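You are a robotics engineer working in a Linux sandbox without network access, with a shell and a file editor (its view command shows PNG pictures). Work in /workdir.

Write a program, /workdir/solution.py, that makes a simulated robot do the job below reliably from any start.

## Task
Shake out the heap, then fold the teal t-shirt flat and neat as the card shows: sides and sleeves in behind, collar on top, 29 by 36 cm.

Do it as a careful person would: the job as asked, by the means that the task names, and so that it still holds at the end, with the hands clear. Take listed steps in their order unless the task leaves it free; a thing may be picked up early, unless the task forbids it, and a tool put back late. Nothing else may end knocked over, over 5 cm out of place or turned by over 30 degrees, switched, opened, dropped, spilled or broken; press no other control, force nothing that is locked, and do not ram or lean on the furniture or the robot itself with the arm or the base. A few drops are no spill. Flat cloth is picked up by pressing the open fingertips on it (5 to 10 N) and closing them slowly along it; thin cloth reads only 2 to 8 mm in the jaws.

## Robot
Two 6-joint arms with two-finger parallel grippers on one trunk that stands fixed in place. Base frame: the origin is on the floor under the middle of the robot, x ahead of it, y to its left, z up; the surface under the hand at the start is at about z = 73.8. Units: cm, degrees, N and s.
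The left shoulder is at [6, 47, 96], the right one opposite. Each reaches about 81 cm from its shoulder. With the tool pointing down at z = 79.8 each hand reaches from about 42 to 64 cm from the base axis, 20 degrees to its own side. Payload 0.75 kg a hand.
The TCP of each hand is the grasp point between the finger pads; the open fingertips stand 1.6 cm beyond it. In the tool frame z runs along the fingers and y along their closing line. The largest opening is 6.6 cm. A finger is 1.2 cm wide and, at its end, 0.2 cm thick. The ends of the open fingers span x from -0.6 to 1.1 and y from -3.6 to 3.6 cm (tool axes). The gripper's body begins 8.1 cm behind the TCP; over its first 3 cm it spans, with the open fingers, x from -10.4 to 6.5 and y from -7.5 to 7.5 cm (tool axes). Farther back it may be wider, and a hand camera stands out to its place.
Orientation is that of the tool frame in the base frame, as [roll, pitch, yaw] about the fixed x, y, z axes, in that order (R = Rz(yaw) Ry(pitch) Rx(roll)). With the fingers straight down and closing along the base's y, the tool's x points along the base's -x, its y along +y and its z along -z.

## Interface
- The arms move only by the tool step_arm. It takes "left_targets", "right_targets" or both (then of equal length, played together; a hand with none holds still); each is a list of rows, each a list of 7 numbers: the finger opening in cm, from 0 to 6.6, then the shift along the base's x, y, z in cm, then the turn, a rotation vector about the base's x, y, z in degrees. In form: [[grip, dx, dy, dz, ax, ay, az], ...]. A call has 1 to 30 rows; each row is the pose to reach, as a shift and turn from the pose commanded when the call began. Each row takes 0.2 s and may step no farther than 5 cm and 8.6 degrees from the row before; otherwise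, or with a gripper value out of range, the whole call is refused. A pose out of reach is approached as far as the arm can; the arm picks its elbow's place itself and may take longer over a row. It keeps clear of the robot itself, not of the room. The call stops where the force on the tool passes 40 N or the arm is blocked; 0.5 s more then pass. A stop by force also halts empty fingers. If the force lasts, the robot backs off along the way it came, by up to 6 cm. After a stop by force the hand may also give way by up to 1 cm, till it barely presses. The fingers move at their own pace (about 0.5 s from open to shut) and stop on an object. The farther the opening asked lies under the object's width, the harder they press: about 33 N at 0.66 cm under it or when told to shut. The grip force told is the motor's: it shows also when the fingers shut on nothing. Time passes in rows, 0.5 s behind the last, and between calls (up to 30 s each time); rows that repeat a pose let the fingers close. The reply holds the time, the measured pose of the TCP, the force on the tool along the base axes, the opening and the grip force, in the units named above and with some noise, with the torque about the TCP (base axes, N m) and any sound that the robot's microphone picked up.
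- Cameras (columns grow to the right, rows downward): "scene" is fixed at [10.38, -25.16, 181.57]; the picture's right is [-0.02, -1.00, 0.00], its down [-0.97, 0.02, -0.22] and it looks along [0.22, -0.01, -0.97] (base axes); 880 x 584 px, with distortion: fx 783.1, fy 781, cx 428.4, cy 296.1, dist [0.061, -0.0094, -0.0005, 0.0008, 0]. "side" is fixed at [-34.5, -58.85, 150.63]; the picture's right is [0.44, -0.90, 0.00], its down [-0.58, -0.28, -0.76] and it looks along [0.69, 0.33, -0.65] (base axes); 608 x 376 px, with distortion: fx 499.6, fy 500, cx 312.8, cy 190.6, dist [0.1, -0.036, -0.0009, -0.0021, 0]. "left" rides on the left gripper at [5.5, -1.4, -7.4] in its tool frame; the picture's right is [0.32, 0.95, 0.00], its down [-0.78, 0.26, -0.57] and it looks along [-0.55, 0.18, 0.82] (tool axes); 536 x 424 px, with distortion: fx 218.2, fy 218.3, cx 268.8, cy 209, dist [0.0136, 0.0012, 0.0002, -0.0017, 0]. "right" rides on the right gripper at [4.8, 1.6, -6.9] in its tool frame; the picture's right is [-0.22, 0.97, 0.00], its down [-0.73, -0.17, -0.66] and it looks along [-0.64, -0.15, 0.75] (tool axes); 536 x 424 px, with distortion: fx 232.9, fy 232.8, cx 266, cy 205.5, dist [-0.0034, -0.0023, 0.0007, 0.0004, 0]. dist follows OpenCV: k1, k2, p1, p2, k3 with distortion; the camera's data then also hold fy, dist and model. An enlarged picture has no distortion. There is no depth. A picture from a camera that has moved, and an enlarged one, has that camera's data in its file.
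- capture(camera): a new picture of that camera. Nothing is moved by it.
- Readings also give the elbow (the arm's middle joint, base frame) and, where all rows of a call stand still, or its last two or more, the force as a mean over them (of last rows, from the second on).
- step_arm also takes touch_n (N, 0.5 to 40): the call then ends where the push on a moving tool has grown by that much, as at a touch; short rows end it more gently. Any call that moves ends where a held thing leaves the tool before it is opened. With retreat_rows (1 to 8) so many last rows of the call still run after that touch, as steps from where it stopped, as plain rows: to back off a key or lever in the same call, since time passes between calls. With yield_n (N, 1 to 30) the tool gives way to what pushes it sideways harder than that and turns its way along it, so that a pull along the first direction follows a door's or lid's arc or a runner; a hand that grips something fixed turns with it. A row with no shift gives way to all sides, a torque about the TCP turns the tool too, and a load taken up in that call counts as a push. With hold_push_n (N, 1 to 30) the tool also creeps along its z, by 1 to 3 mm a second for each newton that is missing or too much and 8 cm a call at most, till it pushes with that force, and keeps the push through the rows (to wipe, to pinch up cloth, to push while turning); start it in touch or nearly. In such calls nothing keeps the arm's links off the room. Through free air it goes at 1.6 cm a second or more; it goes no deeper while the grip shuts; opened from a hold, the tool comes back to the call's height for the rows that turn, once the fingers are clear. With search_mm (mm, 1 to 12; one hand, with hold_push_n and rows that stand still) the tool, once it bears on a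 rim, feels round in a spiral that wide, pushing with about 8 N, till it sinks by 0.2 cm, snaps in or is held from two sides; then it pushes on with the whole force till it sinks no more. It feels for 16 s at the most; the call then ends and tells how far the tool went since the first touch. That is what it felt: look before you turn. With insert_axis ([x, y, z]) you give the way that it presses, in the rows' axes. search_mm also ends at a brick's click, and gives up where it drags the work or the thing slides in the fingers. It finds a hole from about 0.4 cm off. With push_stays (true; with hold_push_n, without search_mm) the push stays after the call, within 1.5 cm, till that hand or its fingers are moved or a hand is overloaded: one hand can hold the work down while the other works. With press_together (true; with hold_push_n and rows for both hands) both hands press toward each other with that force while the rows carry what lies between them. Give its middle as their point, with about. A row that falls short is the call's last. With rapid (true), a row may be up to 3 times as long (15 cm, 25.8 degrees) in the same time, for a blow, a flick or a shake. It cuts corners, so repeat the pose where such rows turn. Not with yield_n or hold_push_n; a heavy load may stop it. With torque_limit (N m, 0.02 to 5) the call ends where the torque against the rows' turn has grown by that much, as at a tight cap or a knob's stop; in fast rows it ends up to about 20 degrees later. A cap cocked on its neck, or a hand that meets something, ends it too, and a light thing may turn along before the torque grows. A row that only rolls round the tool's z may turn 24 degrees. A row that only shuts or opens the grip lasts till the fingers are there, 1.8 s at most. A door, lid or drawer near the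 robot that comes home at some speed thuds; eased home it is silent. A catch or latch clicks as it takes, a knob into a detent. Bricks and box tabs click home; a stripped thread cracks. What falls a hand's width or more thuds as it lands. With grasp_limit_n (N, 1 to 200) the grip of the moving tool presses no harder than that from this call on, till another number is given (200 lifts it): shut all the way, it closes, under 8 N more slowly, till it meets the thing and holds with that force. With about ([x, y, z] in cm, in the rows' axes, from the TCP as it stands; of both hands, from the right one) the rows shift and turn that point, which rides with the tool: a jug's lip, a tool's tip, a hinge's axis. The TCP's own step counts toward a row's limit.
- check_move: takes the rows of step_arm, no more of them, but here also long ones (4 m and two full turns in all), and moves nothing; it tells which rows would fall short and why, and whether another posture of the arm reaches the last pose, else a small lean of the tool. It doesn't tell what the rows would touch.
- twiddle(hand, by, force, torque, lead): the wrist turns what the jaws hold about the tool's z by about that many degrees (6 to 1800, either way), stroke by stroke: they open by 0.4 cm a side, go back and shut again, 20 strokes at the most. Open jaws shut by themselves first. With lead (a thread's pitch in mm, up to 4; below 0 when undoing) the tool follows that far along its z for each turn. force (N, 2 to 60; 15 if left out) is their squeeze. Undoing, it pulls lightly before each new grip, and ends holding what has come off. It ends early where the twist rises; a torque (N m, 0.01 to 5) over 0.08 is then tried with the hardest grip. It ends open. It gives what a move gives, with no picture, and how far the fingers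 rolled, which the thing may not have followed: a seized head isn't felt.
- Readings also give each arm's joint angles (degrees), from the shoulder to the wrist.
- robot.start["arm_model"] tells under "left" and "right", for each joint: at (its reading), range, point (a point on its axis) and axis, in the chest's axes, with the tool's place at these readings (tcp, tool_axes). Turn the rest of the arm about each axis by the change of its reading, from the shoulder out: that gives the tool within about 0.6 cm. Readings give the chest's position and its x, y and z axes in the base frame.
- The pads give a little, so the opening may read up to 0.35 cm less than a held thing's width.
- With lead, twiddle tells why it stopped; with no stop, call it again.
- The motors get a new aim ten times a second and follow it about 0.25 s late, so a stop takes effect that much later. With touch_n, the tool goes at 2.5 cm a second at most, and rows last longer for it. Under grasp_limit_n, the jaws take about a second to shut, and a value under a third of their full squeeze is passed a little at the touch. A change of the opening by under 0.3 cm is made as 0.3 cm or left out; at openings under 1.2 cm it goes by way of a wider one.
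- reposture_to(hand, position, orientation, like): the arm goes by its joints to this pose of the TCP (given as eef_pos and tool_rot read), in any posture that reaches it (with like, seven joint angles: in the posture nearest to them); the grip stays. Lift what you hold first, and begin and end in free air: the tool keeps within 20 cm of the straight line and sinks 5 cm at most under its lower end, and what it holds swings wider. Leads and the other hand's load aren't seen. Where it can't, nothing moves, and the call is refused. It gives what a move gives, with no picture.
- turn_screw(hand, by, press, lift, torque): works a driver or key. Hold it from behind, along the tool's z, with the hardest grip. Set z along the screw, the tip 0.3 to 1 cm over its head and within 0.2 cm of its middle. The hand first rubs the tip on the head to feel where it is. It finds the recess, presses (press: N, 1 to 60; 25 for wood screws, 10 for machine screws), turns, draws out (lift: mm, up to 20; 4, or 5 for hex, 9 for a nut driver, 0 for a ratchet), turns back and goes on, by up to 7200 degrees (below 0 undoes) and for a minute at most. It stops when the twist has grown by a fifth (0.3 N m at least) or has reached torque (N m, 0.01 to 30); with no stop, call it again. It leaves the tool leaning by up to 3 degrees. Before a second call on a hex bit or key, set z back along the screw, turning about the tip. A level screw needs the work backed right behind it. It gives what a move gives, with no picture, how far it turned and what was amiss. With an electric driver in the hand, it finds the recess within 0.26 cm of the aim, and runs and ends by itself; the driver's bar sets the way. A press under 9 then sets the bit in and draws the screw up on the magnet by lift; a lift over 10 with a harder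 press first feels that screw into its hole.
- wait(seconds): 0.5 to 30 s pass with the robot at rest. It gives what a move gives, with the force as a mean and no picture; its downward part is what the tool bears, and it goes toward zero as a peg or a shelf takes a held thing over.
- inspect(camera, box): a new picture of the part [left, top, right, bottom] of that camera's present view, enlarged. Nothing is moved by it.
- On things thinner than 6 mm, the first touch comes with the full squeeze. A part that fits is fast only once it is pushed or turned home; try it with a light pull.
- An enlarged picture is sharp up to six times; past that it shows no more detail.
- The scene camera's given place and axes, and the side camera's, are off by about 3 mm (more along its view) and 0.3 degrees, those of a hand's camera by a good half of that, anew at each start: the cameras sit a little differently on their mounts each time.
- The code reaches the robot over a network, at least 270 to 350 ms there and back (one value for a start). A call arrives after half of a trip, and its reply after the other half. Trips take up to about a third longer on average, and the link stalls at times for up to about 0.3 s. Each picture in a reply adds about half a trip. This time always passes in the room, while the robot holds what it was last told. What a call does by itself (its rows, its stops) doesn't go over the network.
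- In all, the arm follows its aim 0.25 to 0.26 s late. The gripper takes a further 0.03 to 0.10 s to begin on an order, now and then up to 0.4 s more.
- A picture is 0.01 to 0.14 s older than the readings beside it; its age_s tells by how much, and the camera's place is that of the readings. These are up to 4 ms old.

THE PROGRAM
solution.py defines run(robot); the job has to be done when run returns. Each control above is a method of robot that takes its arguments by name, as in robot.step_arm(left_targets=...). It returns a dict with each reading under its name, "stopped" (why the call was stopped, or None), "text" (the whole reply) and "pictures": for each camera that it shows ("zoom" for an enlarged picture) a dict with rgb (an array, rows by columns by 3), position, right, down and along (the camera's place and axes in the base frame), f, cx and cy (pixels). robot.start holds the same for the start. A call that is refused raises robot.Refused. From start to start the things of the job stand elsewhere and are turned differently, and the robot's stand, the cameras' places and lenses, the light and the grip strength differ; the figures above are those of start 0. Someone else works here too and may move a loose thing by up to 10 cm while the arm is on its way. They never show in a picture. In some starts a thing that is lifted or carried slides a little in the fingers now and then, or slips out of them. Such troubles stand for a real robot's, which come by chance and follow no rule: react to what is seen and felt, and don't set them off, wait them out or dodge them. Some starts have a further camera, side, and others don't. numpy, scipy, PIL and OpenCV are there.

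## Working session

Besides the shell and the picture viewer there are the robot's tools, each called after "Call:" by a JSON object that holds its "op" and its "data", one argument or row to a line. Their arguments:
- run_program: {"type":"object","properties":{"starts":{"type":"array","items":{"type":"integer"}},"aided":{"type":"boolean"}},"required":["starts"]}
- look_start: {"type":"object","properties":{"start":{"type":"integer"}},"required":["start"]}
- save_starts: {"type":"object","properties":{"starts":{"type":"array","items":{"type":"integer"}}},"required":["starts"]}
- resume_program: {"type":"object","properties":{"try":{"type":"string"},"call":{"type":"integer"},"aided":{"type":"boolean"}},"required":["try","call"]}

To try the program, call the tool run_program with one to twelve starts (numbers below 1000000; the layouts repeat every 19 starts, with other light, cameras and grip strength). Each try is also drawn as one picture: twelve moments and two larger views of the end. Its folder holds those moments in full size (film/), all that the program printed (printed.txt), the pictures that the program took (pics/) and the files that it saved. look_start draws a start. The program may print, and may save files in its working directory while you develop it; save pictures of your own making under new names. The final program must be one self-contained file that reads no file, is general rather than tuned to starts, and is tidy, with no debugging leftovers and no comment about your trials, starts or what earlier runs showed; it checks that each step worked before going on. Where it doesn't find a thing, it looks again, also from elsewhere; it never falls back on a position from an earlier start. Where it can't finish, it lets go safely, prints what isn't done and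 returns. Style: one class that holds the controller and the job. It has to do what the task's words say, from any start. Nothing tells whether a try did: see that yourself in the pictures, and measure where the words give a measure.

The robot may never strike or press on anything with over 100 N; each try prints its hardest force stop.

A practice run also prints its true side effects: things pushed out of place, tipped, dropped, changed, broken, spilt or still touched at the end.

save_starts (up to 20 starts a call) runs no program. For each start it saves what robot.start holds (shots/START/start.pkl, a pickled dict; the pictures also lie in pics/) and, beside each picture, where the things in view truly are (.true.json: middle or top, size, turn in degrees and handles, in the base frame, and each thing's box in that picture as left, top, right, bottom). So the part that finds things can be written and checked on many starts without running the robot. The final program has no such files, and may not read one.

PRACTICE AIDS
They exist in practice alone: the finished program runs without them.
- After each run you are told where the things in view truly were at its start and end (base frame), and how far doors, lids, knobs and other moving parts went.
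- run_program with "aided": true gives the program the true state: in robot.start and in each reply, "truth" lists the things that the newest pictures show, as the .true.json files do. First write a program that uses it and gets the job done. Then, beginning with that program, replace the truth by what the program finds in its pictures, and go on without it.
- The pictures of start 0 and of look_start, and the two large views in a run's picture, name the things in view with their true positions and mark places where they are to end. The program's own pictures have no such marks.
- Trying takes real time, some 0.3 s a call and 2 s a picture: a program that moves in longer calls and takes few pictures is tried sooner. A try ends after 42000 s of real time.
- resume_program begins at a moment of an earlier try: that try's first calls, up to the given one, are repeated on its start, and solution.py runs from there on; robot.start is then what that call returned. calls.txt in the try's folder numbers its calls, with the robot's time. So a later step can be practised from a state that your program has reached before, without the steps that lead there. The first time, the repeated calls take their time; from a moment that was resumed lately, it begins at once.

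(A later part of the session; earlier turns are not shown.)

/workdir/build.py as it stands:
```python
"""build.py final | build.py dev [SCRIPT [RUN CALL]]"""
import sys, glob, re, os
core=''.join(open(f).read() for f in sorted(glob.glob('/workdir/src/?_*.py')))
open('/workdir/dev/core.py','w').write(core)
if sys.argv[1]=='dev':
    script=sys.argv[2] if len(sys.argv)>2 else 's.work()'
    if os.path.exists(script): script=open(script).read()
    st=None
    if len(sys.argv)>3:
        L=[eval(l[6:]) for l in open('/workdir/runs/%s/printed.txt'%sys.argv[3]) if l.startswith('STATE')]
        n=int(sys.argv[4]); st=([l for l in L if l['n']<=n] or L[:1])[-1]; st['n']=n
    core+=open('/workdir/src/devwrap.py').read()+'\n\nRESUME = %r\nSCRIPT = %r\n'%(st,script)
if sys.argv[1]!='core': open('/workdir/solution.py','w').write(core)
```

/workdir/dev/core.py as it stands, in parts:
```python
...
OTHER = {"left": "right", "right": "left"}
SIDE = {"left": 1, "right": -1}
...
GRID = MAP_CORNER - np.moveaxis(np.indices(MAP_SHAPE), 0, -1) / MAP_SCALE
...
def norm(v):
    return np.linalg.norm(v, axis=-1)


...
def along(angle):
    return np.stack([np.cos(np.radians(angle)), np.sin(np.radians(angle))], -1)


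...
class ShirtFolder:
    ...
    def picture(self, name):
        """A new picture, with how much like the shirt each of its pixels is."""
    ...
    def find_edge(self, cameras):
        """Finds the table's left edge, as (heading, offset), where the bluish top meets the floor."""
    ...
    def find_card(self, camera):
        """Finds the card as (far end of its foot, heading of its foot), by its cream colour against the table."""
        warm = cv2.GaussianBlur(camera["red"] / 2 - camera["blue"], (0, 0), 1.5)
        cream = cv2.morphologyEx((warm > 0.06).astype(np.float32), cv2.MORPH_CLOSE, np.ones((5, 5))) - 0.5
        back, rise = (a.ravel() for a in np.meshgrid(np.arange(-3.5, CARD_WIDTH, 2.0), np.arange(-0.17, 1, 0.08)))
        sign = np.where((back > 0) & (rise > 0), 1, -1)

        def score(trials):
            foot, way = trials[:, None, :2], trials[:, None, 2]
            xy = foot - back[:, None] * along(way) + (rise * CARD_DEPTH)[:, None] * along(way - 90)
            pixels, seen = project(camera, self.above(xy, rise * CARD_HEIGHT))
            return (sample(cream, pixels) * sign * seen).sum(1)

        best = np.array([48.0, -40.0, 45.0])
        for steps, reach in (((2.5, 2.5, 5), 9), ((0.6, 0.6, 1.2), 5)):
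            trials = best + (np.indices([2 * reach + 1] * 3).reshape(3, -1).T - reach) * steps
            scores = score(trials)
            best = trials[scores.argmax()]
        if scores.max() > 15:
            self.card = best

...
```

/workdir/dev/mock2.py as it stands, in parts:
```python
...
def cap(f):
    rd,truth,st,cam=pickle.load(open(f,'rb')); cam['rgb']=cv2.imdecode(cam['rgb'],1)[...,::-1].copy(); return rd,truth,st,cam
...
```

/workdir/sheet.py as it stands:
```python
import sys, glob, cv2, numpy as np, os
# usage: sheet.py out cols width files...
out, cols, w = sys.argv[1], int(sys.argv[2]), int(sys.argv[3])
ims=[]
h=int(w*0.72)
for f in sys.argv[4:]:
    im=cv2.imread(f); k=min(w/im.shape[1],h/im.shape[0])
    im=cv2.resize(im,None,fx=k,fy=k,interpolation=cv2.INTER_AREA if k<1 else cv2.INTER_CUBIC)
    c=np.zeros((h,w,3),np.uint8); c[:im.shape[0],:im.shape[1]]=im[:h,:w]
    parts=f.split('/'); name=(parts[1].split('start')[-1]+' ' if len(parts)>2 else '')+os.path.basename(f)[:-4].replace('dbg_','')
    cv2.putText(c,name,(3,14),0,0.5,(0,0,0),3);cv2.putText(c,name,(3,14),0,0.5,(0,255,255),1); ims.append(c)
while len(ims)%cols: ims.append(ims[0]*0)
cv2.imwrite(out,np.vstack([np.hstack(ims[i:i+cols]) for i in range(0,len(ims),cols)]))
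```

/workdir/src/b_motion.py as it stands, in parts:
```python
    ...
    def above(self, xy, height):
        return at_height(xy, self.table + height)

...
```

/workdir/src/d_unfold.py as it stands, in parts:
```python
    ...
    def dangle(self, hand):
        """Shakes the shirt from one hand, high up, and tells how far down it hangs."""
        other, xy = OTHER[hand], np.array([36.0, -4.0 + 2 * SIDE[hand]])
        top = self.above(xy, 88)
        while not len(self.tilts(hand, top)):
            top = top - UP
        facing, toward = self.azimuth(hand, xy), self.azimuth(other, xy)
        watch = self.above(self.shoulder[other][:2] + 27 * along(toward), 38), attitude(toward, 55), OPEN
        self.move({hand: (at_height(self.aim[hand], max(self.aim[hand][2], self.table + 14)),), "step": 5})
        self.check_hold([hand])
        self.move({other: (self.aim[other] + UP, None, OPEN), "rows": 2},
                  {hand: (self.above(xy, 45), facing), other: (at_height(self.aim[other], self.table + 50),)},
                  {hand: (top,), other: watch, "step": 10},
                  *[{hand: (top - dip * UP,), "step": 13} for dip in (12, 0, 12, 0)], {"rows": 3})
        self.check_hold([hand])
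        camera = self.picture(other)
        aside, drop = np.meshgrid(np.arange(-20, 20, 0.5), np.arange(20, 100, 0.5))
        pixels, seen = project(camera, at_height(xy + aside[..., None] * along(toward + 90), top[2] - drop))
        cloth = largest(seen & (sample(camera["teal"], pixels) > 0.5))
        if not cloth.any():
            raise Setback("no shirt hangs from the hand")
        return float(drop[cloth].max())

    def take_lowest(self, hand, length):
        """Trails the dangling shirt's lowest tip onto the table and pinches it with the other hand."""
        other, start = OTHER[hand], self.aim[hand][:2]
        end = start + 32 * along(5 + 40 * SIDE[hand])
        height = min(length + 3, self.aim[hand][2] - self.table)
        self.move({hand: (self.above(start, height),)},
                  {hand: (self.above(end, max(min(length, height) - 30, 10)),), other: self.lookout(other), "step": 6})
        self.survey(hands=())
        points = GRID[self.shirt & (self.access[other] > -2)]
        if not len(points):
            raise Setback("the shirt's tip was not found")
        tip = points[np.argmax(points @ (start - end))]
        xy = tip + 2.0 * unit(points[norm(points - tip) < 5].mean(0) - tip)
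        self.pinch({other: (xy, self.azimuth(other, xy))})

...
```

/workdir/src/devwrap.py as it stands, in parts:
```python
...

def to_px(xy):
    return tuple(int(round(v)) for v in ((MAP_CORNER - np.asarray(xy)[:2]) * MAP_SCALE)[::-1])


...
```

```bash
cd /workdir && python3 - <<'E'
p='src/d_unfold.py'; s=open(p).read()
s=s.replace("""        other, xy = OTHER[hand], np.array([36.0, -4.0 + 2 * SIDE[hand]])
        top = self.above(xy, 88)""","""        other = OTHER[hand]
        free = GRID[(self.on_table > 8) & (GRID[..., 0] > 31) & (self.access[other] > 5)]
        xy = free[norm(free - self.shoulder[hand][:2]).argmin()]
        top = self.above(xy, 86)""")
s=s.replace("end = start + 32 * along(5 + 40 * SIDE[hand])","end = start + 32 * along(12 + 18 * SIDE[hand])")
open(p,'w').write(s)
E
python3 build.py dev && python3 dev/mock2.py 0 | grep -i -B1 -A1 -E "short|dangle|take_lowest"; python3 build.py dev 's.find_room(); s.find_shirt()'
```

```text
< take_heap right
> dangle right
#12 step_arm 0/1 t=16.6 | r [37.5 -11.8 87.8] e[0.0 0.0 0.0] F[0.0 0.0 0.0] w0.30 g0
--
#14 left 0/1
< dangle 99.5
> take_lowest right 99.5
#15 step_arm 0/1 t=23.6 | l [48.0 44.0 117.8] e[0.0 0.0 0.0] F[0.5 -0.7 -0.6] w6.60 g0 | r [63.1 -17.1 129.8] e[-0.0 0.0 0.0] F[0.0 0.0 0.0] w0.30 g0
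--
#19 step_arm 0/1 t=32.8 | l [28.5 -14.3 75.7] e[0.0 0.0 0.0] F[0.5 -0.7 -0.6] w0.30 g0
> dangle left
#20 step_arm 0/1 t=34.2 | l [28.5 -14.3 88.0] e[0.0 0.0 -0.0] F[0.5 -0.7 -0.6] w0.30 g0
--
#22 right 0/1
< dangle 99.5
> take_lowest left 99.5
#23 step_arm 0/1 t=41.5 | l [68.7 21.8 120.0] e[-0.0 0.0 -0.0] F[0.5 -0.7 -0.6] w0.30 g0 | r [48.0 -52.0 118.0] e[-0.0 0.0 -0.0] F[0.0 0.0 0.0] w6.60 g0
```

Call:
{"op": "run_program", "data": {
  "starts": [1,3,4,5,7,9,12,13,14,15,17,35],
  "aided": true
}}

```text
start 1: the program ran to its end; ended at 7 s after 7 calls; force stops 0; side effects: none; picture: runs/022_start1/film.png
truly, at the start (base frame, cm): teal t-shirt middle [34.7, -4.2, 79.2], its own corners (two of the hem, then the upper outer ends) [[31.3, 4.3, 74.0], [31.9, 1.3, 73.9], [24.9, -1.8, 76.4], [26.2, -2.0, 73.9]], the middle of its top edge [36.2, -6.9, 82.5], 10% lying open
truly, at the end (base frame, cm): teal t-shirt middle [34.7, -4.2, 79.2], its own corners (two of the hem, then the upper outer ends) [[31.3, 4.3, 74.0], [31.9, 1.3, 73.9], [24.9, -1.8, 76.4], [26.2, -2.0, 73.9]], the middle of its top edge [36.2, -6.9, 82.5], 10% lying open; folding card middle [43.0, -51.7, 83.6], turned -145.0 degrees
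> find_room
#1 step_arm 1/1 t=2.1 | l [48.3 44.2 117.5] e[0.3 0.2 -0.3] F[-3.2 0.1 -2.5] w6.60 g0 | r [12.0 -17.8 113.5] e[0.0 0.2 -0.3] F[-0.4 -0.7 -1.9] w6.60 g0
#2 scene 1/2
#3 left 1/4
#4 step_arm 1/6 t=5.7 | l [48.4 44.0 117.8] e[0.4 0.0 0.0] F[-2.2 -0.2 -2.1] w6.60 g0 | r [47.8 -52.6 118.1] e[-0.2 -0.6 0.3] F[-3.3 0.8 -4.1] w6.60 g0
#5 scene 1/7
#6 left 1/8
#7 right 1/8
   TRUTH [[31.3, 4.3, 74.0], [31.9, 1.3, 73.9], [24.9, -1.8, 76.4], [26.2, -2.0, 73.9]] neck [36.2, -6.9, 82.5] open 0.1 top 90.4
STATE {'n': 7, 'table': 73.8, 'touches': [], 'grey': {'scene': [0.045, 0.078], 'left': [-0.011, -0.033], 'right': [0.089, 0.067]}, 'camera_skew': {'left': [0.0, 0.0, 0.0], 'right': [0.0, 0.0, 0.0]}, 'edge': [47.0, -2.0], 'card': [53.0, -35.6, 35.0]}

start 3: the program ran to its end; ended at 7 s after 7 calls; force stops 0; side effects: none; picture: runs/022_start3/film.png
truly, at the start (base frame, cm): teal t-shirt middle [38.3, -3.2, 77.8], its own corners (two of the hem, then the upper outer ends) [[31.3, 3.0, 73.8], [40.4, -2.7, 73.5], [23.7, -6.1, 74.5], [37.9, 5.9, 73.5]], the middle of its top edge [43.6, -13.3, 73.8], 12% lying open; folding card middle [36.0, -61.6, 83.2], turned -149.0 degrees
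truly, at the end (base frame, cm): teal t-shirt middle [38.3, -3.2, 77.8], its own corners (two of the hem, then the upper outer ends) [[31.3, 3.0, 73.8], [40.4, -2.7, 73.5], [23.7, -6.1, 74.5], [37.9, 5.9, 73.5]], the middle of its top edge [43.6, -13.3, 73.8], 12% lying open; folding card middle [36.0, -61.6, 83.2], turned -149.0 degrees
> find_room
#1 step_arm 1/1 t=2.2 | l [48.4 44.0 118.3] e[0.4 -0.0 0.5] F[-3.7 -0.7 -2.6] w6.61 g0 | r [12.1 -18.1 114.2] e[0.1 -0.1 0.5] F[-0.1 -2.2 -1.4] w6.61 g0
#2 scene 1/2
#3 left 1/4
#4 step_arm 1/6 t=5.5 | l [48.5 43.9 118.3] e[0.5 -0.1 0.5] F[-2.0 -0.4 -2.1] w6.61 g0 | r [47.5 -51.6 117.3] e[-0.5 0.4 -0.5] F[-3.6 0.7 -2.5] w6.61 g0
#5 scene 1/7
#6 left 1/7
#7 right 1/8
   TRUTH [[31.3, 3.0, 73.8], [40.4, -2.7, 73.5], [23.7, -6.1, 74.5], [37.9, 5.9, 73.5]] neck [43.6, -13.3, 73.8] open 0.12 top 87.8
STATE {'n': 7, 'table': 73.8, 'touches': [], 'grey': {'scene': [0.016, -0.033], 'left': [-0.043, 0.02], 'right': [-0.003, 0.004]}, 'camera_skew': {'left': [0.0, 0.0, 0.0], 'right': [0.0, 0.0, 0.0]}, 'edge': [44.0, 0.5], 'card': [46.7, -46.8, 30.2]}

start 4: the program ran to its end; ended at 8 s after 7 calls; force stops 0; side effects: none; picture: runs/022_start4/film.png
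truly, at the start (base frame, cm): teal t-shirt middle [35.3, -7.6, 78.7], its own corners (two of the hem, then the upper outer ends) [[28.9, -0.8, 74.7], [37.4, -7.3, 74.4], [20.5, -9.1, 75.4], [35.7, 1.5, 74.4]], the middle of its top edge [39.5, -18.2, 74.7], 12% lying open
truly, at the end (base frame, cm): teal t-shirt middle [35.3, -7.6, 78.7], its own corners (two of the hem, then the upper outer ends) [[28.9, -0.8, 74.7], [37.4, -7.3, 74.4], [20.5, -9.1, 75.4], [35.7, 1.5, 74.4]], the middle of its top edge [39.5, -18.2, 74.7], 12% lying open; folding card middle [37.4, -63.7, 84.1], turned -142.0 degrees
> find_room
#1 step_arm 1/1 t=2.1 | l [48.3 44.3 118.1] e[0.3 0.3 0.3] F[-3.5 -0.3 -3.6] w6.60 g0 | r [12.2 -18.1 113.8] e[0.2 -0.1 0.0] F[-0.9 -2.0 -2.8] w6.60 g0
#2 scene 1/2
#3 left 2/4
#4 step_arm 2/6 t=6.0 | l [48.4 44.2 118.2] e[0.4 0.2 0.4] F[-3.3 -0.8 -2.9] w6.60 g0 | r [48.1 -52.2 117.7] e[0.1 -0.2 -0.1] F[-4.1 1.1 -2.7] w6.60 g0
#5 scene 1/7
#6 left 1/8
#7 right 1/9
   TRUTH [[28.9, -0.8, 74.7], [37.4, -7.3, 74.4], [20.5, -9.1, 75.4], [35.7, 1.5, 74.4]] neck [39.5, -18.2, 74.7] open 0.12 top 88.7
STATE {'n': 7, 'table': 73.8, 'touches': [], 'grey': {'scene': [-0.042, -0.079], 'left': [0.004, -0.058], 'right': [-0.053, -0.138]}, 'camera_skew': {'left': [0.0, 0.0, 0.0], 'right': [0.0, 0.0, 0.0]}, 'edge': [35.0, -5.0], 'card': [73.5, -43.1, 49.0]}

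start 5: the program ran to its end; ended at 8 s after 7 calls; force stops 0; side effects: none; picture: runs/022_start5/film.png
truly, at the start (base frame, cm): teal t-shirt middle [39.4, -5.8, 79.4], its own corners (two of the hem, then the upper outer ends) [[43.0, -14.2, 74.2], [42.3, -11.2, 74.2], [49.2, -7.9, 76.6], [47.9, -7.7, 74.1]], the middle of its top edge [37.8, -3.1, 82.8], 10% lying open; folding card middle [36.3, -55.1, 83.8], turned -136.0 degrees
truly, at the end (base frame, cm): teal t-shirt middle [39.4, -5.8, 79.4], its own corners (two of the hem, then the upper outer ends) [[43.0, -14.2, 74.2], [42.3, -11.2, 74.2], [49.2, -7.9, 76.6], [47.9, -7.7, 74.1]], the middle of its top edge [37.8, -3.1, 82.8], 10% lying open; folding card middle [36.3, -55.1, 83.8], turned -136.0 degrees
> find_room
#1 step_arm 2/2 t=2.2 | l [47.9 44.3 118.2] e[-0.1 0.3 0.4] F[-2.9 -0.7 -3.2] w6.59 g0 | r [12.1 -17.9 113.8] e[0.1 0.1 -0.0] F[-0.5 -1.4 -1.4] w6.59 g0
#2 scene 1/3
#3 left 1/5
#4 step_arm 2/6 t=6.0 | l [48.0 44.3 118.2] e[-0.0 0.3 0.4] F[-3.4 -0.5 -3.3] w6.59 g0 | r [48.3 -52.0 118.1] e[0.3 -0.0 0.3] F[-2.5 1.7 -2.6] w6.59 g0
#5 scene 1/7
#6 left 1/8
#7 right 1/9
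   TRUTH [[43.0, -14.2, 74.2], [42.3, -11.2, 74.2], [49.2, -7.9, 76.6], [47.9, -7.7, 74.1]] neck [37.8, -3.1, 82.8] open 0.1 top 90.6
STATE {'n': 7, 'table': 73.8, 'touches': [], 'grey': {'scene': [-0.107, 0.15], 'left': [-0.131, 0.044], 'right': [-0.083, 0.076]}, 'camera_skew': {'left': [0.0, 0.0, 0.0], 'right': [0.0, 0.0, 0.0]}, 'edge': [49.0, 0.5], 'card': [42.4, -38.1, 48.6]}

start 7: the program ran to its end; ended at 8 s after 7 calls; force stops 0; side effects: none; picture: runs/022_start7/film.png
truly, at the start (base frame, cm): teal t-shirt middle [35.7, -4.6, 79.5], its own corners (two of the hem, then the upper outer ends) [[32.8, 4.1, 74.3], [33.2, 1.0, 74.3], [26.1, -1.7, 76.7], [27.4, -1.9, 74.2]], the middle of its top edge [37.0, -7.4, 82.9], 10% lying open
truly, at the end (base frame, cm): teal t-shirt middle [35.7, -4.6, 79.5], its own corners (two of the hem, then the upper outer ends) [[32.8, 4.1, 74.3], [33.2, 1.0, 74.3], [26.1, -1.7, 76.7], [27.4, -1.9, 74.2]], the middle of its top edge [37.0, -7.4, 82.9], 10% lying open; folding card middle [41.0, -55.3, 83.9], turned -135.0 degrees
> find_room
#1 step_arm 1/1 t=2.2 | l [48.2 44.2 118.1] e[0.2 0.2 0.3] F[-3.3 -0.7 -3.1] w6.59 g0 | r [12.0 -17.9 113.4] e[0.0 0.1 -0.4] F[-0.5 2.3 -0.2] w6.59 g0
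#2 scene 1/2
#3 left 1/4
#4 step_arm 1/6 t=6.0 | l [48.2 44.1 118.2] e[0.2 0.1 0.4] F[-3.0 -0.4 -2.5] w6.59 g0 | r [48.0 -52.1 118.2] e[-0.0 -0.1 0.4] F[-3.4 0.8 -2.1] w6.59 g0
#5 scene 1/7
#6 left 1/8
#7 right 1/8
   TRUTH [[32.8, 4.1, 74.3], [33.2, 1.0, 74.3], [26.1, -1.7, 76.7], [27.4, -1.9, 74.2]] neck [37.0, -7.4, 82.9] open 0.1 top 90.8
STATE {'n': 7, 'table': 73.8, 'touches': [], 'grey': {'scene': [0.005, 0.111], 'left': [-0.053, 0.017], 'right': [-0.063, 0.078]}, 'camera_skew': {'left': [0.0, 0.0, 0.0], 'right': [0.0, 0.0, 0.0]}, 'edge': [45.0, -1.0], 'card': [48.7, -36.9, 46.0]}

start 9: the program ran to its end; ended at 8 s after 7 calls; force stops 0; side effects: none; picture: runs/022_start9/film.png
truly, at the start (base frame, cm): teal t-shirt middle [34.4, -8.9, 77.6], its own corners (two of the hem, then the upper outer ends) [[41.6, -14.9, 73.6], [32.3, -9.5, 73.4], [48.9, -5.5, 74.4], [35.1, -18.0, 73.3]], the middle of its top edge [28.8, 1.1, 73.7], 12% lying open; folding card middle [32.5, -56.7, 83.0], turned -112.0 degrees
truly, at the end (base frame, cm): teal t-shirt middle [34.4, -8.9, 77.6], its own corners (two of the hem, then the upper outer ends) [[41.6, -14.9, 73.6], [32.3, -9.5, 73.4], [48.9, -5.5, 74.4], [35.1, -18.0, 73.3]], the middle of its top edge [28.8, 1.1, 73.7], 12% lying open; folding card middle [32.5, -56.7, 83.0], turned -112.0 degrees
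> find_room
#1 step_arm 1/1 t=2.1 | l [48.1 44.0 118.0] e[0.1 -0.0 0.2] F[-3.4 0.5 -2.3] w6.60 g0 | r [12.2 -18.0 113.6] e[0.1 -0.0 -0.2] F[-0.1 -1.5 -1.6] w6.60 g0
#2 scene 1/2
#3 left 1/4
#4 step_arm 1/6 t=5.9 | l [48.2 43.9 118.1] e[0.2 -0.1 0.3] F[-4.3 -0.8 -2.6] w6.60 g0 | r [48.0 -52.5 118.2] e[0.0 -0.5 0.5] F[-2.6 0.6 -2.8] w6.60 g0
#5 scene 1/7
#6 left 1/8
#7 right 1/8
   TRUTH [[41.6, -14.9, 73.6], [32.3, -9.5, 73.4], [48.9, -5.5, 74.4], [35.1, -18.0, 73.3]] neck [28.8, 1.1, 73.7] open 0.12 top 87.7
STATE {'n': 7, 'table': 73.8, 'touches': [], 'grey': {'scene': [-0.006, 0.006], 'left': [-0.009, 0.077], 'right': [-0.086, -0.045]}, 'camera_skew': {'left': [0.0, 0.0, 0.0], 'right': [0.0, 0.0, 0.0]}, 'edge': [46.0, -1.0], 'card': [70.5, -42.5, 48.8]}

start 12: the program ran to its end; ended at 8 s after 7 calls; force stops 0; side effects: none; picture: runs/022_start12/film.png
truly, at the start (base frame, cm): teal t-shirt middle [37.6, -0.5, 79.1], its own corners (two of the hem, then the upper outer ends) [[29.9, 4.9, 75.1], [39.6, 0.2, 74.9], [23.4, -5.0, 75.9], [36.1, 8.5, 74.9]], the middle of its top edge [44.0, -10.0, 75.2], 12% lying open
truly, at the end (base frame, cm): teal t-shirt middle [37.6, -0.5, 79.1], its own corners (two of the hem, then the upper outer ends) [[29.9, 4.9, 75.1], [39.6, 0.2, 74.9], [23.4, -5.0, 75.9], [36.1, 8.5, 74.9]], the middle of its top edge [44.0, -10.0, 75.2], 12% lying open; folding card middle [43.3, -54.5, 84.6], turned -144.0 degrees
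> find_room
#1 step_arm 1/1 t=2.1 | l [48.0 44.4 117.8] e[-0.0 0.4 0.0] F[-3.3 -1.0 -2.0] w6.59 g0 | r [12.2 -17.7 114.0] e[0.2 0.3 0.2] F[1.3 2.1 1.5] w6.59 g0
#2 scene 1/2
#3 left 1/5
#4 step_arm 2/7 t=5.9 | l [48.1 44.4 117.9] e[0.1 0.4 0.1] F[1.1 0.2 1.1] w6.59 g0 | r [48.4 -52.4 117.8] e[0.4 -0.4 -0.0] F[-2.7 0.4 -1.7] w6.59 g0
#5 scene 1/8
#6 left 1/8
#7 right 1/9
   TRUTH [[29.9, 4.9, 75.1], [39.6, 0.2, 74.9], [23.4, -5.0, 75.9], [36.1, 8.5, 74.9]] neck [44.0, -10.0, 75.2] open 0.12 top 89.2
STATE {'n': 7, 'table': 73.8, 'touches': [], 'grey': {'scene': [-0.027, 0.002], 'left': [-0.057, 0.024], 'right': [-0.026, 0.003]}, 'camera_skew': {'left': [0.0, 0.0, 0.0], 'right': [0.0, 0.0, 0.0]}, 'edge': [50.0, -2.0], 'card': [52.4, -38.1, 35.0]}

start 13: the program ran to its end; ended at 8 s after 7 calls; force stops 0; side effects: none; picture: runs/022_start13/film.png
truly, at the start (base frame, cm): teal t-shirt middle [34.3, -8.3, 78.5], its own corners (two of the hem, then the upper outer ends) [[31.8, 0.6, 73.3], [32.1, -2.5, 73.3], [24.8, -4.8, 75.7], [26.1, -5.1, 73.2]], the middle of its top edge [35.5, -11.1, 81.9], 10% lying open
truly, at the end (base frame, cm): teal t-shirt middle [34.3, -8.3, 78.5], its own corners (two of the hem, then the upper outer ends) [[31.8, 0.6, 73.3], [32.1, -2.5, 73.3], [24.8, -4.8, 75.7], [26.1, -5.1, 73.2]], the middle of its top edge [35.5, -11.1, 81.9], 10% lying open; folding card middle [34.5, -60.7, 82.9], turned -146.0 degrees
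> find_room
#1 step_arm 2/2 t=2.3 | l [48.1 44.4 118.1] e[0.1 0.4 0.3] F[-4.1 -0.9 -3.2] w6.61 g0 | r [12.0 -17.8 113.6] e[0.0 0.2 -0.2] F[0.9 2.7 1.3] w6.61 g0
#2 scene 1/3
#3 left 1/4
#4 step_arm 2/6 t=5.9 | l [48.1 44.4 118.1] e[0.1 0.4 0.3] F[-1.9 -0.2 -2.1] w6.61 g0 | r [47.9 -52.4 117.3] e[-0.1 -0.4 -0.5] F[-3.5 0.5 -2.2] w6.61 g0
#5 scene 1/7
#6 left 1/8
#7 right 1/9
   TRUTH [[31.8, 0.6, 73.3], [32.1, -2.5, 73.3], [24.8, -4.8, 75.7], [26.1, -5.1, 73.2]] neck [35.5, -11.1, 81.9] open 0.1 top 89.7
STATE {'n': 7, 'table': 73.8, 'touches': [], 'grey': {'scene': [-0.062, 0.161], 'left': [-0.059, 0.096], 'right': [-0.015, 0.077]}, 'camera_skew': {'left': [0.0, 0.0, 0.0], 'right': [0.0, 0.0, 0.0]}, 'edge': [40.0, -0.5], 'card': [72.9, -43.1, 42.6]}

start 14: the program ran to its end; ended at 8 s after 7 calls; force stops 0; side effects: none; picture: runs/022_start14/film.png
truly, at the start (base frame, cm): teal t-shirt middle [38.4, -1.0, 78.5], its own corners (two of the hem, then the upper outer ends) [[30.8, 4.6, 74.5], [40.4, -0.3, 74.3], [24.0, -5.0, 75.3], [37.2, 8.0, 74.2]], the middle of its top edge [44.4, -10.7, 74.6], 12% lying open
truly, at the end (base frame, cm): teal t-shirt middle [38.4, -1.0, 78.5], its own corners (two of the hem, then the upper outer ends) [[30.8, 4.6, 74.5], [40.4, -0.3, 74.3], [24.0, -5.0, 75.3], [37.2, 8.0, 74.2]], the middle of its top edge [44.4, -10.7, 74.6], 12% lying open; folding card middle [43.4, -61.9, 83.9], turned -129.0 degrees
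> find_room
#1 step_arm 1/1 t=2.2 | l [48.0 44.2 117.9] e[0.0 0.2 0.1] F[-3.0 -0.7 -2.2] w6.60 g0 | r [12.2 -17.9 113.6] e[0.2 0.1 -0.2] F[0.2 -0.2 -0.7] w6.60 g0
#2 scene 1/2
#3 left 1/4
#4 step_arm 2/6 t=6.0 | l [48.1 44.2 118.0] e[0.1 0.2 0.2] F[-1.5 -0.7 -1.2] w6.60 g0 | r [48.1 -52.2 118.0] e[0.1 -0.2 0.2] F[-3.3 2.6 -3.4] w6.60 g0
#5 scene 1/7
#6 left 1/8
#7 right 1/9
   TRUTH [[30.8, 4.6, 74.5], [40.4, -0.3, 74.3], [24.0, -5.0, 75.3], [37.2, 8.0, 74.2]] neck [44.4, -10.7, 74.6] open 0.12 top 88.5
STATE {'n': 7, 'table': 73.8, 'touches': [], 'grey': {'scene': [-0.021, 0.024], 'left': [-0.042, 0.099], 'right': [-0.027, 0.066]}, 'camera_skew': {'left': [0.0, 0.0, 0.0], 'right': [0.0, 0.0, 0.0]}, 'edge': [47.0, -2.0], 'card': [48.0, -43.7, 51.4]}

start 15: the program ran to its end; ended at 8 s after 7 calls; force stops 0; side effects: none; picture: runs/022_start15/film.png
truly, at the start (base frame, cm): teal t-shirt middle [36.5, -8.0, 78.5], its own corners (two of the hem, then the upper outer ends) [[30.1, -1.2, 74.5], [38.7, -7.7, 74.3], [21.7, -9.6, 75.3], [36.9, 1.1, 74.2]], the middle of its top edge [40.8, -18.6, 74.6], 12% lying open
truly, at the end (base frame, cm): teal t-shirt middle [36.5, -8.0, 78.5], its own corners (two of the hem, then the upper outer ends) [[30.1, -1.2, 74.5], [38.7, -7.7, 74.3], [21.7, -9.6, 75.3], [36.9, 1.1, 74.2]], the middle of its top edge [40.8, -18.6, 74.6], 12% lying open
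> find_room
#1 step_arm 1/1 t=2.2 | l [48.2 44.5 118.5] e[0.2 0.5 0.8] F[-4.2 -0.1 -3.0] w6.61 g0 | r [12.1 -18.2 114.0] e[0.1 -0.2 0.2] F[-0.9 -2.1 -1.6] w6.61 g0
#2 scene 1/3
#3 left 1/5
#4 step_arm 1/6 t=6.1 | l [48.2 44.4 118.6] e[0.2 0.4 0.8] F[-3.9 -0.7 -2.8] w6.61 g0 | r [47.9 -52.3 117.6] e[-0.1 -0.3 -0.2] F[-4.3 0.7 -3.0] w6.61 g0
#5 scene 1/7
#6 left 1/8
#7 right 1/9
   TRUTH [[30.1, -1.2, 74.5], [38.7, -7.7, 74.3], [21.7, -9.6, 75.3], [36.9, 1.1, 74.2]] neck [40.8, -18.6, 74.6] open 0.12 top 88.5
STATE {'n': 7, 'table': 73.8, 'touches': [], 'grey': {'scene': [-0.079, 0.014], 'left': [-0.039, 0.001], 'right': [-0.021, 0.008]}, 'camera_skew': {'left': [0.0, 0.0, 0.0], 'right': [0.0, 0.0, 0.0]}, 'edge': [37.0, 0.0], 'card': [33.0, -59.3, 80.0]}

start 17: the program ran to its end; ended at 7 s after 7 calls; force stops 0; side effects: none; picture: runs/022_start17/film.png
truly, at the start (base frame, cm): teal t-shirt middle [35.0, -5.5, 77.9], its own corners (two of the hem, then the upper outer ends) [[42.6, -10.9, 73.9], [32.9, -6.2, 73.7], [49.2, -1.1, 74.7], [36.3, -14.5, 73.6]], the middle of its top edge [28.7, 4.1, 74.0], 12% lying open; folding card middle [37.4, -53.2, 83.3], turned -144.0 degrees
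truly, at the end (base frame, cm): teal t-shirt middle [35.0, -5.5, 77.9], its own corners (two of the hem, then the upper outer ends) [[42.6, -10.9, 73.9], [32.9, -6.2, 73.7], [49.2, -1.1, 74.7], [36.3, -14.5, 73.6]], the middle of its top edge [28.7, 4.1, 74.0], 12% lying open; folding card middle [37.4, -53.2, 83.3], turned -144.0 degrees
> find_room
#1 step_arm 1/1 t=2.1 | l [48.1 44.1 117.9] e[0.1 0.1 0.1] F[-3.0 -0.7 -3.2] w6.60 g0 | r [12.3 -17.9 113.5] e[0.3 0.1 -0.3] F[1.0 1.3 -1.1] w6.60 g0
#2 scene 1/2
#3 left 1/4
#4 step_arm 1/6 t=5.5 | l [48.2 43.9 118.0] e[0.2 -0.1 0.2] F[-1.4 0.1 -1.2] w6.60 g0 | r [48.2 -51.9 118.0] e[0.2 0.1 0.2] F[-4.0 1.3 -2.9] w6.60 g0
#5 scene 1/7
#6 left 1/7
#7 right 1/8
   TRUTH [[42.6, -10.9, 73.9], [32.9, -6.2, 73.7], [49.2, -1.1, 74.7], [36.3, -14.5, 73.6]] neck [28.7, 4.1, 74.0] open 0.12 top 88.0
STATE {'n': 7, 'table': 73.8, 'touches': [], 'grey': {'scene': [0.042, -0.071], 'left': [-0.075, -0.088], 'right': [0.011, 0.061]}, 'camera_skew': {'left': [0.0, 0.0, 0.0], 'right': [0.0, 0.0, 0.0]}, 'edge': [49.0, -2.0], 'card': [46.2, -37.5, 37.4]}

start 35: the program ran to its end; ended at 8 s after 7 calls; force stops 0; side effects: none; picture: runs/022_start35/film.png
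truly, at the start (base frame, cm): teal t-shirt middle [38.8, -6.5, 77.5], its own corners (two of the hem, then the upper outer ends) [[31.6, -0.4, 73.5], [40.9, -5.9, 73.3], [24.2, -9.6, 74.3], [38.2, 2.6, 73.2]], the middle of its top edge [44.3, -16.5, 73.6], 12% lying open; folding card middle [43.4, -54.9, 82.9], turned -156.0 degrees
truly, at the end (base frame, cm): teal t-shirt middle [38.8, -6.5, 77.5], its own corners (two of the hem, then the upper outer ends) [[31.6, -0.4, 73.5], [40.9, -5.9, 73.3], [24.2, -9.6, 74.3], [38.2, 2.6, 73.2]], the middle of its top edge [44.3, -16.5, 73.6], 12% lying open; folding card middle [43.4, -54.9, 82.9], turned -156.0 degrees
> find_room
#1 step_arm 1/1 t=2.2 | l [47.9 44.2 118.1] e[-0.1 0.2 0.3] F[-3.2 1.1 -2.9] w6.60 g0 | r [12.1 -17.7 113.3] e[0.1 0.3 -0.5] F[0.3 0.1 -1.5] w6.60 g0
#2 scene 1/2
#3 left 1/4
#4 step_arm 1/6 t=6.1 | l [47.9 44.0 118.2] e[-0.1 0.0 0.4] F[-4.2 -1.0 -2.3] w6.60 g0 | r [48.2 -52.1 117.7] e[0.2 -0.1 -0.1] F[-2.4 1.0 -2.1] w6.60 g0
#5 scene 1/7
#6 left 1/8
#7 right 1/8
   TRUTH [[31.6, -0.4, 73.5], [40.9, -5.9, 73.3], [24.2, -9.6, 74.3], [38.2, 2.6, 73.2]] neck [44.3, -16.5, 73.6] open 0.12 top 87.5
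STATE {'n': 7, 'table': 73.8, 'touches': [], 'grey': {'scene': [-0.123, 0.016], 'left': [-0.04, -0.045], 'right': [-0.072, -0.051]}, 'camera_skew': {'left': [0.0, 0.0, 0.0], 'right': [0.0, 0.0, 0.0]}, 'edge': [42.0, 1.5], 'card': [57.4, -40.1, 23.6]}
```

```bash
cd /workdir && ls runs/022_start4 runs/022_start4/pics && python3 sheet.py view/a.png 3 560 $(for i in 4 9 13 15 35 7; do ls runs/022_start$i/pics/*scene*.??g | head -1; done)
```

```text
runs/022_start4:
calls.txt
cap_002_scene.pkl
cap_003_left.pkl
cap_005_scene.pkl
cap_006_left.pkl
cap_007_right.pkl
dbg_007.jpg
film
film.png
pics
printed.txt
solution.py

runs/022_start4/pics:
000_left.json
000_left.png
000_right.json
000_right.png
000_scene.json
000_scene.png
000_side.json
000_side.png
002_scene.json
002_scene.png
003_left.json
003_left.png
005_scene.json
005_scene.png
006_left.json
006_left.png
007_right.json
007_right.png
```

View /workdir/view/a.png

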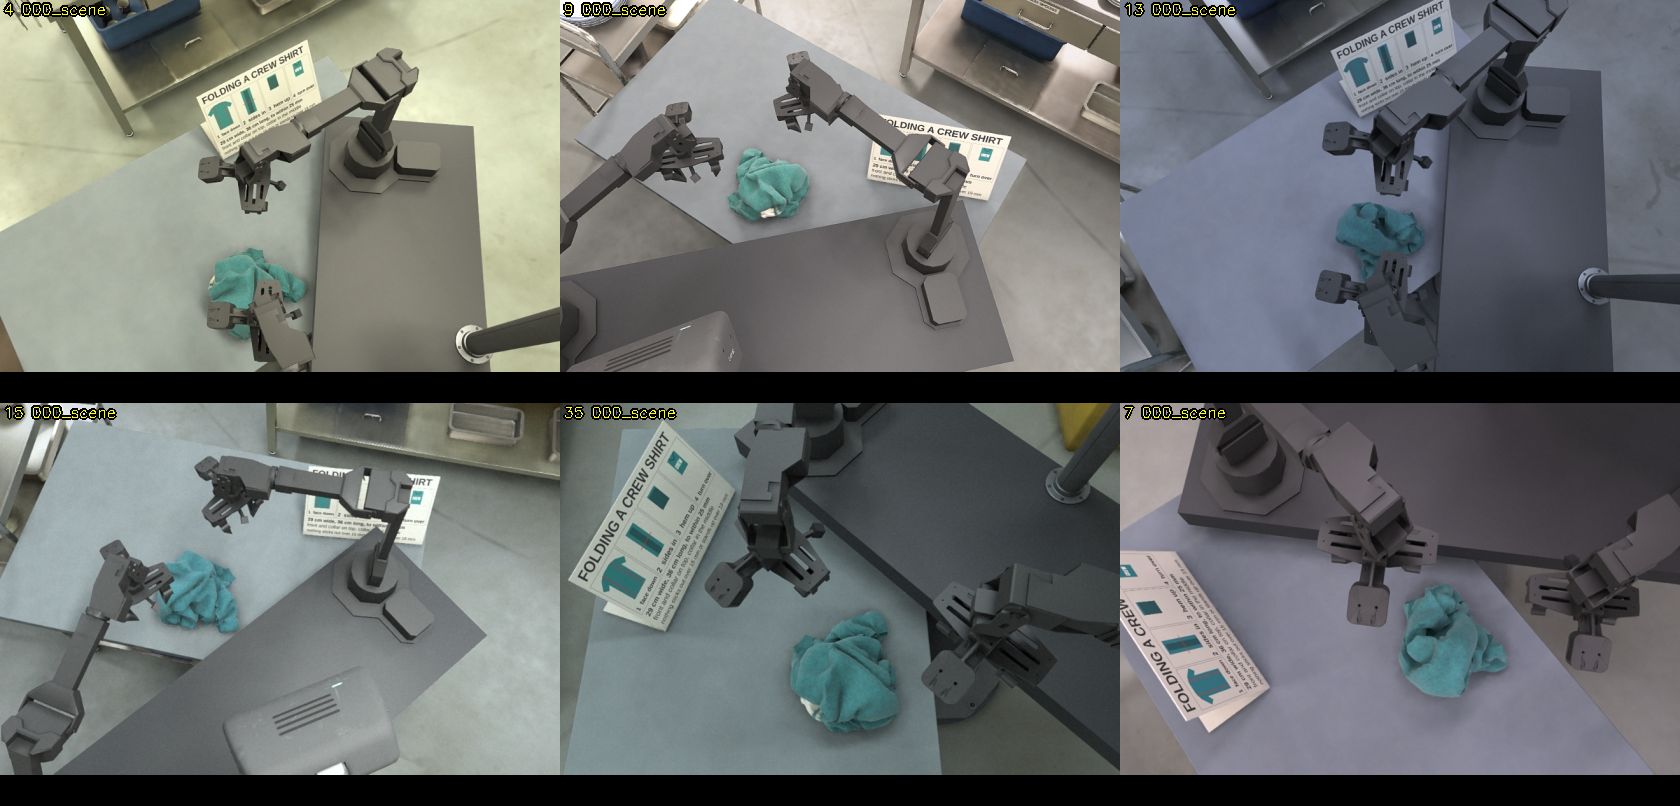

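```bash
cd /workdir && python3 - <<'E'
p='src/c_vision.py'; s=open(p).read()
s=s.replace('''by its cream colour against the table."""''','''as lettered cream against the table."""''')
s=s.replace('''        cream = cv2.morphologyEx((warm > 0.06).astype(np.float32), cv2.MORPH_CLOSE, np.ones((5, 5))) - 0.5
''','''        marks = cv2.morphologyEx(np.log(camera["rgb"][..., 1] + np.float32(4)), cv2.MORPH_BLACKHAT, np.ones((5, 5))) > 0.15
        lettered = cv2.blur((marks & (warm > 0.03)).astype(np.float32), (31, 31)) > 0.04
        cream = cv2.morphologyEx(((warm > 0.05) & lettered).astype(np.float32), cv2.MORPH_CLOSE, np.ones((5, 5))) - 0.4
''')
open(p,'w').write(s)
p='src/devwrap.py'; s=open(p).read()
s=s.replace('''def to_px(xy):''','''_LOG = open("log.txt", "w", buffering=1)
_print = print


def print(*a):
    _print(*a, file=_LOG)
    if not str(a[0]).startswith(("#", ">", "<", "STATE", "  ")):
        _print(*a)


def to_px(xy):''',1)
open(p,'w').write(s)
s=open('build.py').read().replace('printed.txt','log.txt'); open('build.py','w').write(s)
E
python3 build.py core; cat > dev/t_room.py <<'E'
import sys,glob,json; sys.path.insert(0,'/workdir/dev')
from core import *
import mock2, core
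def load(f):
    rd,truth,st,cam=mock2.cap(f)
    class R:
        start=rd
        def capture(s,camera): return dict(pictures={camera:cam})
    return R(),truth,st,f.split('_')[-1][:-4]
if __name__=='__main__':
  for d in sorted(glob.glob('/workdir/runs/%s_start*'%sys.argv[1])):
    cams=[]
    for f in sorted(glob.glob(d+'/cap_*'))[:2]:
        r,_,_,name=load(f); s=ShirtFolder(r); cams.append(s.picture(name))
    s.find_card(cams[0]); out=[]
    for c in ([cams[0]],[cams[1]],cams):
        s.edge=None; s.find_edge(c); out.append(s.edge and tuple(map(float,s.edge)))
    print(d.split('start')[-1], None if s.card is None else s.card.round(1), out)
E
python3 dev/t_room.py 022; python3 sheet.py view/a.png 3 500 runs/022_start{4,15,35}/pics/003_left.png runs/022_start{4,15,35}/dbg_007.jpg
```

```text
1 [ 54.2 -34.4  35. ] [(47.0, -2.0), (51.0, 2.0), (47.0, -2.0)]
12 [ 52.4 -37.5  36.2] [(50.0, -2.0), (49.0, 0.0), (50.0, -2.0)]
13 [ 44.9 -43.8  35. ] [(40.0, -0.5), (47.0, 3.0), (40.0, -0.5)]
14 [ 48.6 -43.1  51.4] [(47.0, -2.0), (50.0, -1.5), (47.0, -2.0)]
15 [ 26.2 -48.8  58.6] [(37.0, 0.0), (45.0, 4.0), (37.0, 0.0)]
17 [ 47.4 -36.9  36.2] [(49.0, -2.0), (47.0, -3.5), (49.0, -2.0)]
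3 [ 48.7 -46.2  28.8] [(44.0, 0.5), (46.0, 2.5), (44.0, 0.5)]
35 [ 56.2 -40.   25. ] [(43.0, 1.5), (42.0, 4.0), (43.0, 1.5)]
4 [ 48.6 -48.1  36.4] [(37.0, 0.5), (36.0, -4.5), (36.0, -4.5)]
5 [ 42.4 -37.5  48.6] [(49.0, 0.5), (47.0, -2.0), (49.0, 0.5)]
7 [ 48.6 -37.5  45. ] [(45.0, -1.0), (43.0, -1.0), (45.0, -1.0)]
9 [ 34.8 -37.5  69. ] [(46.0, -1.0), (43.0, -4.5), (46.0, -1.0)]
```

View /workdir/view/a.png

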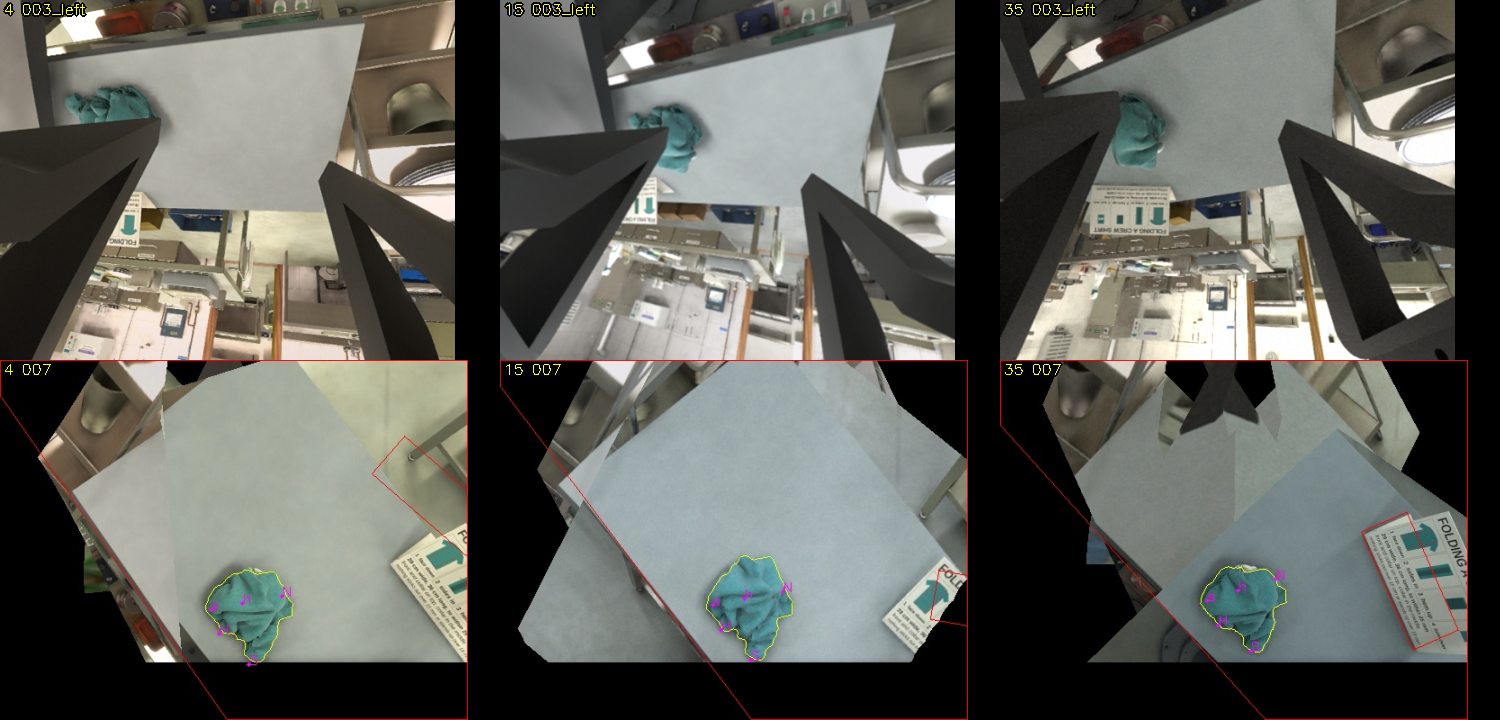

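```bash
cd /workdir && cat > /tmp/t.py <<'E'
import sys,glob; sys.path.insert(0,'/workdir/dev')
from t_room import *
ims=[]
for i in (15,9,3,13):
    r,_,_,name=load('/workdir/runs/022_start%d/cap_002_scene.pkl'%i); s=ShirtFolder(r); camera=s.picture('scene')
    warm = cv2.GaussianBlur(camera["red"] / 2 - camera["blue"], (0, 0), 1.5)
    marks = cv2.morphologyEx(np.log(camera["rgb"][..., 1] + np.float32(4)), cv2.MORPH_BLACKHAT, np.ones((5, 5))) > 0.15
    lettered = cv2.blur((marks & (warm > 0.03)).astype(np.float32), (31, 31)) > 0.04
    im=camera['rgb'][...,::-1].copy(); m=np.dstack([marks*255,lettered*100,(warm>0.05)*255]).astype(np.uint8)
    ims.append(cv2.resize(np.hstack([im,m]),None,fx=.45,fy=.45,interpolation=cv2.INTER_AREA))
cv2.imwrite('/workdir/view/a.png',np.vstack([np.hstack(ims[:2]),np.hstack(ims[2:])]))
E
python3 /tmp/t.py
```

```text
(no output)
```

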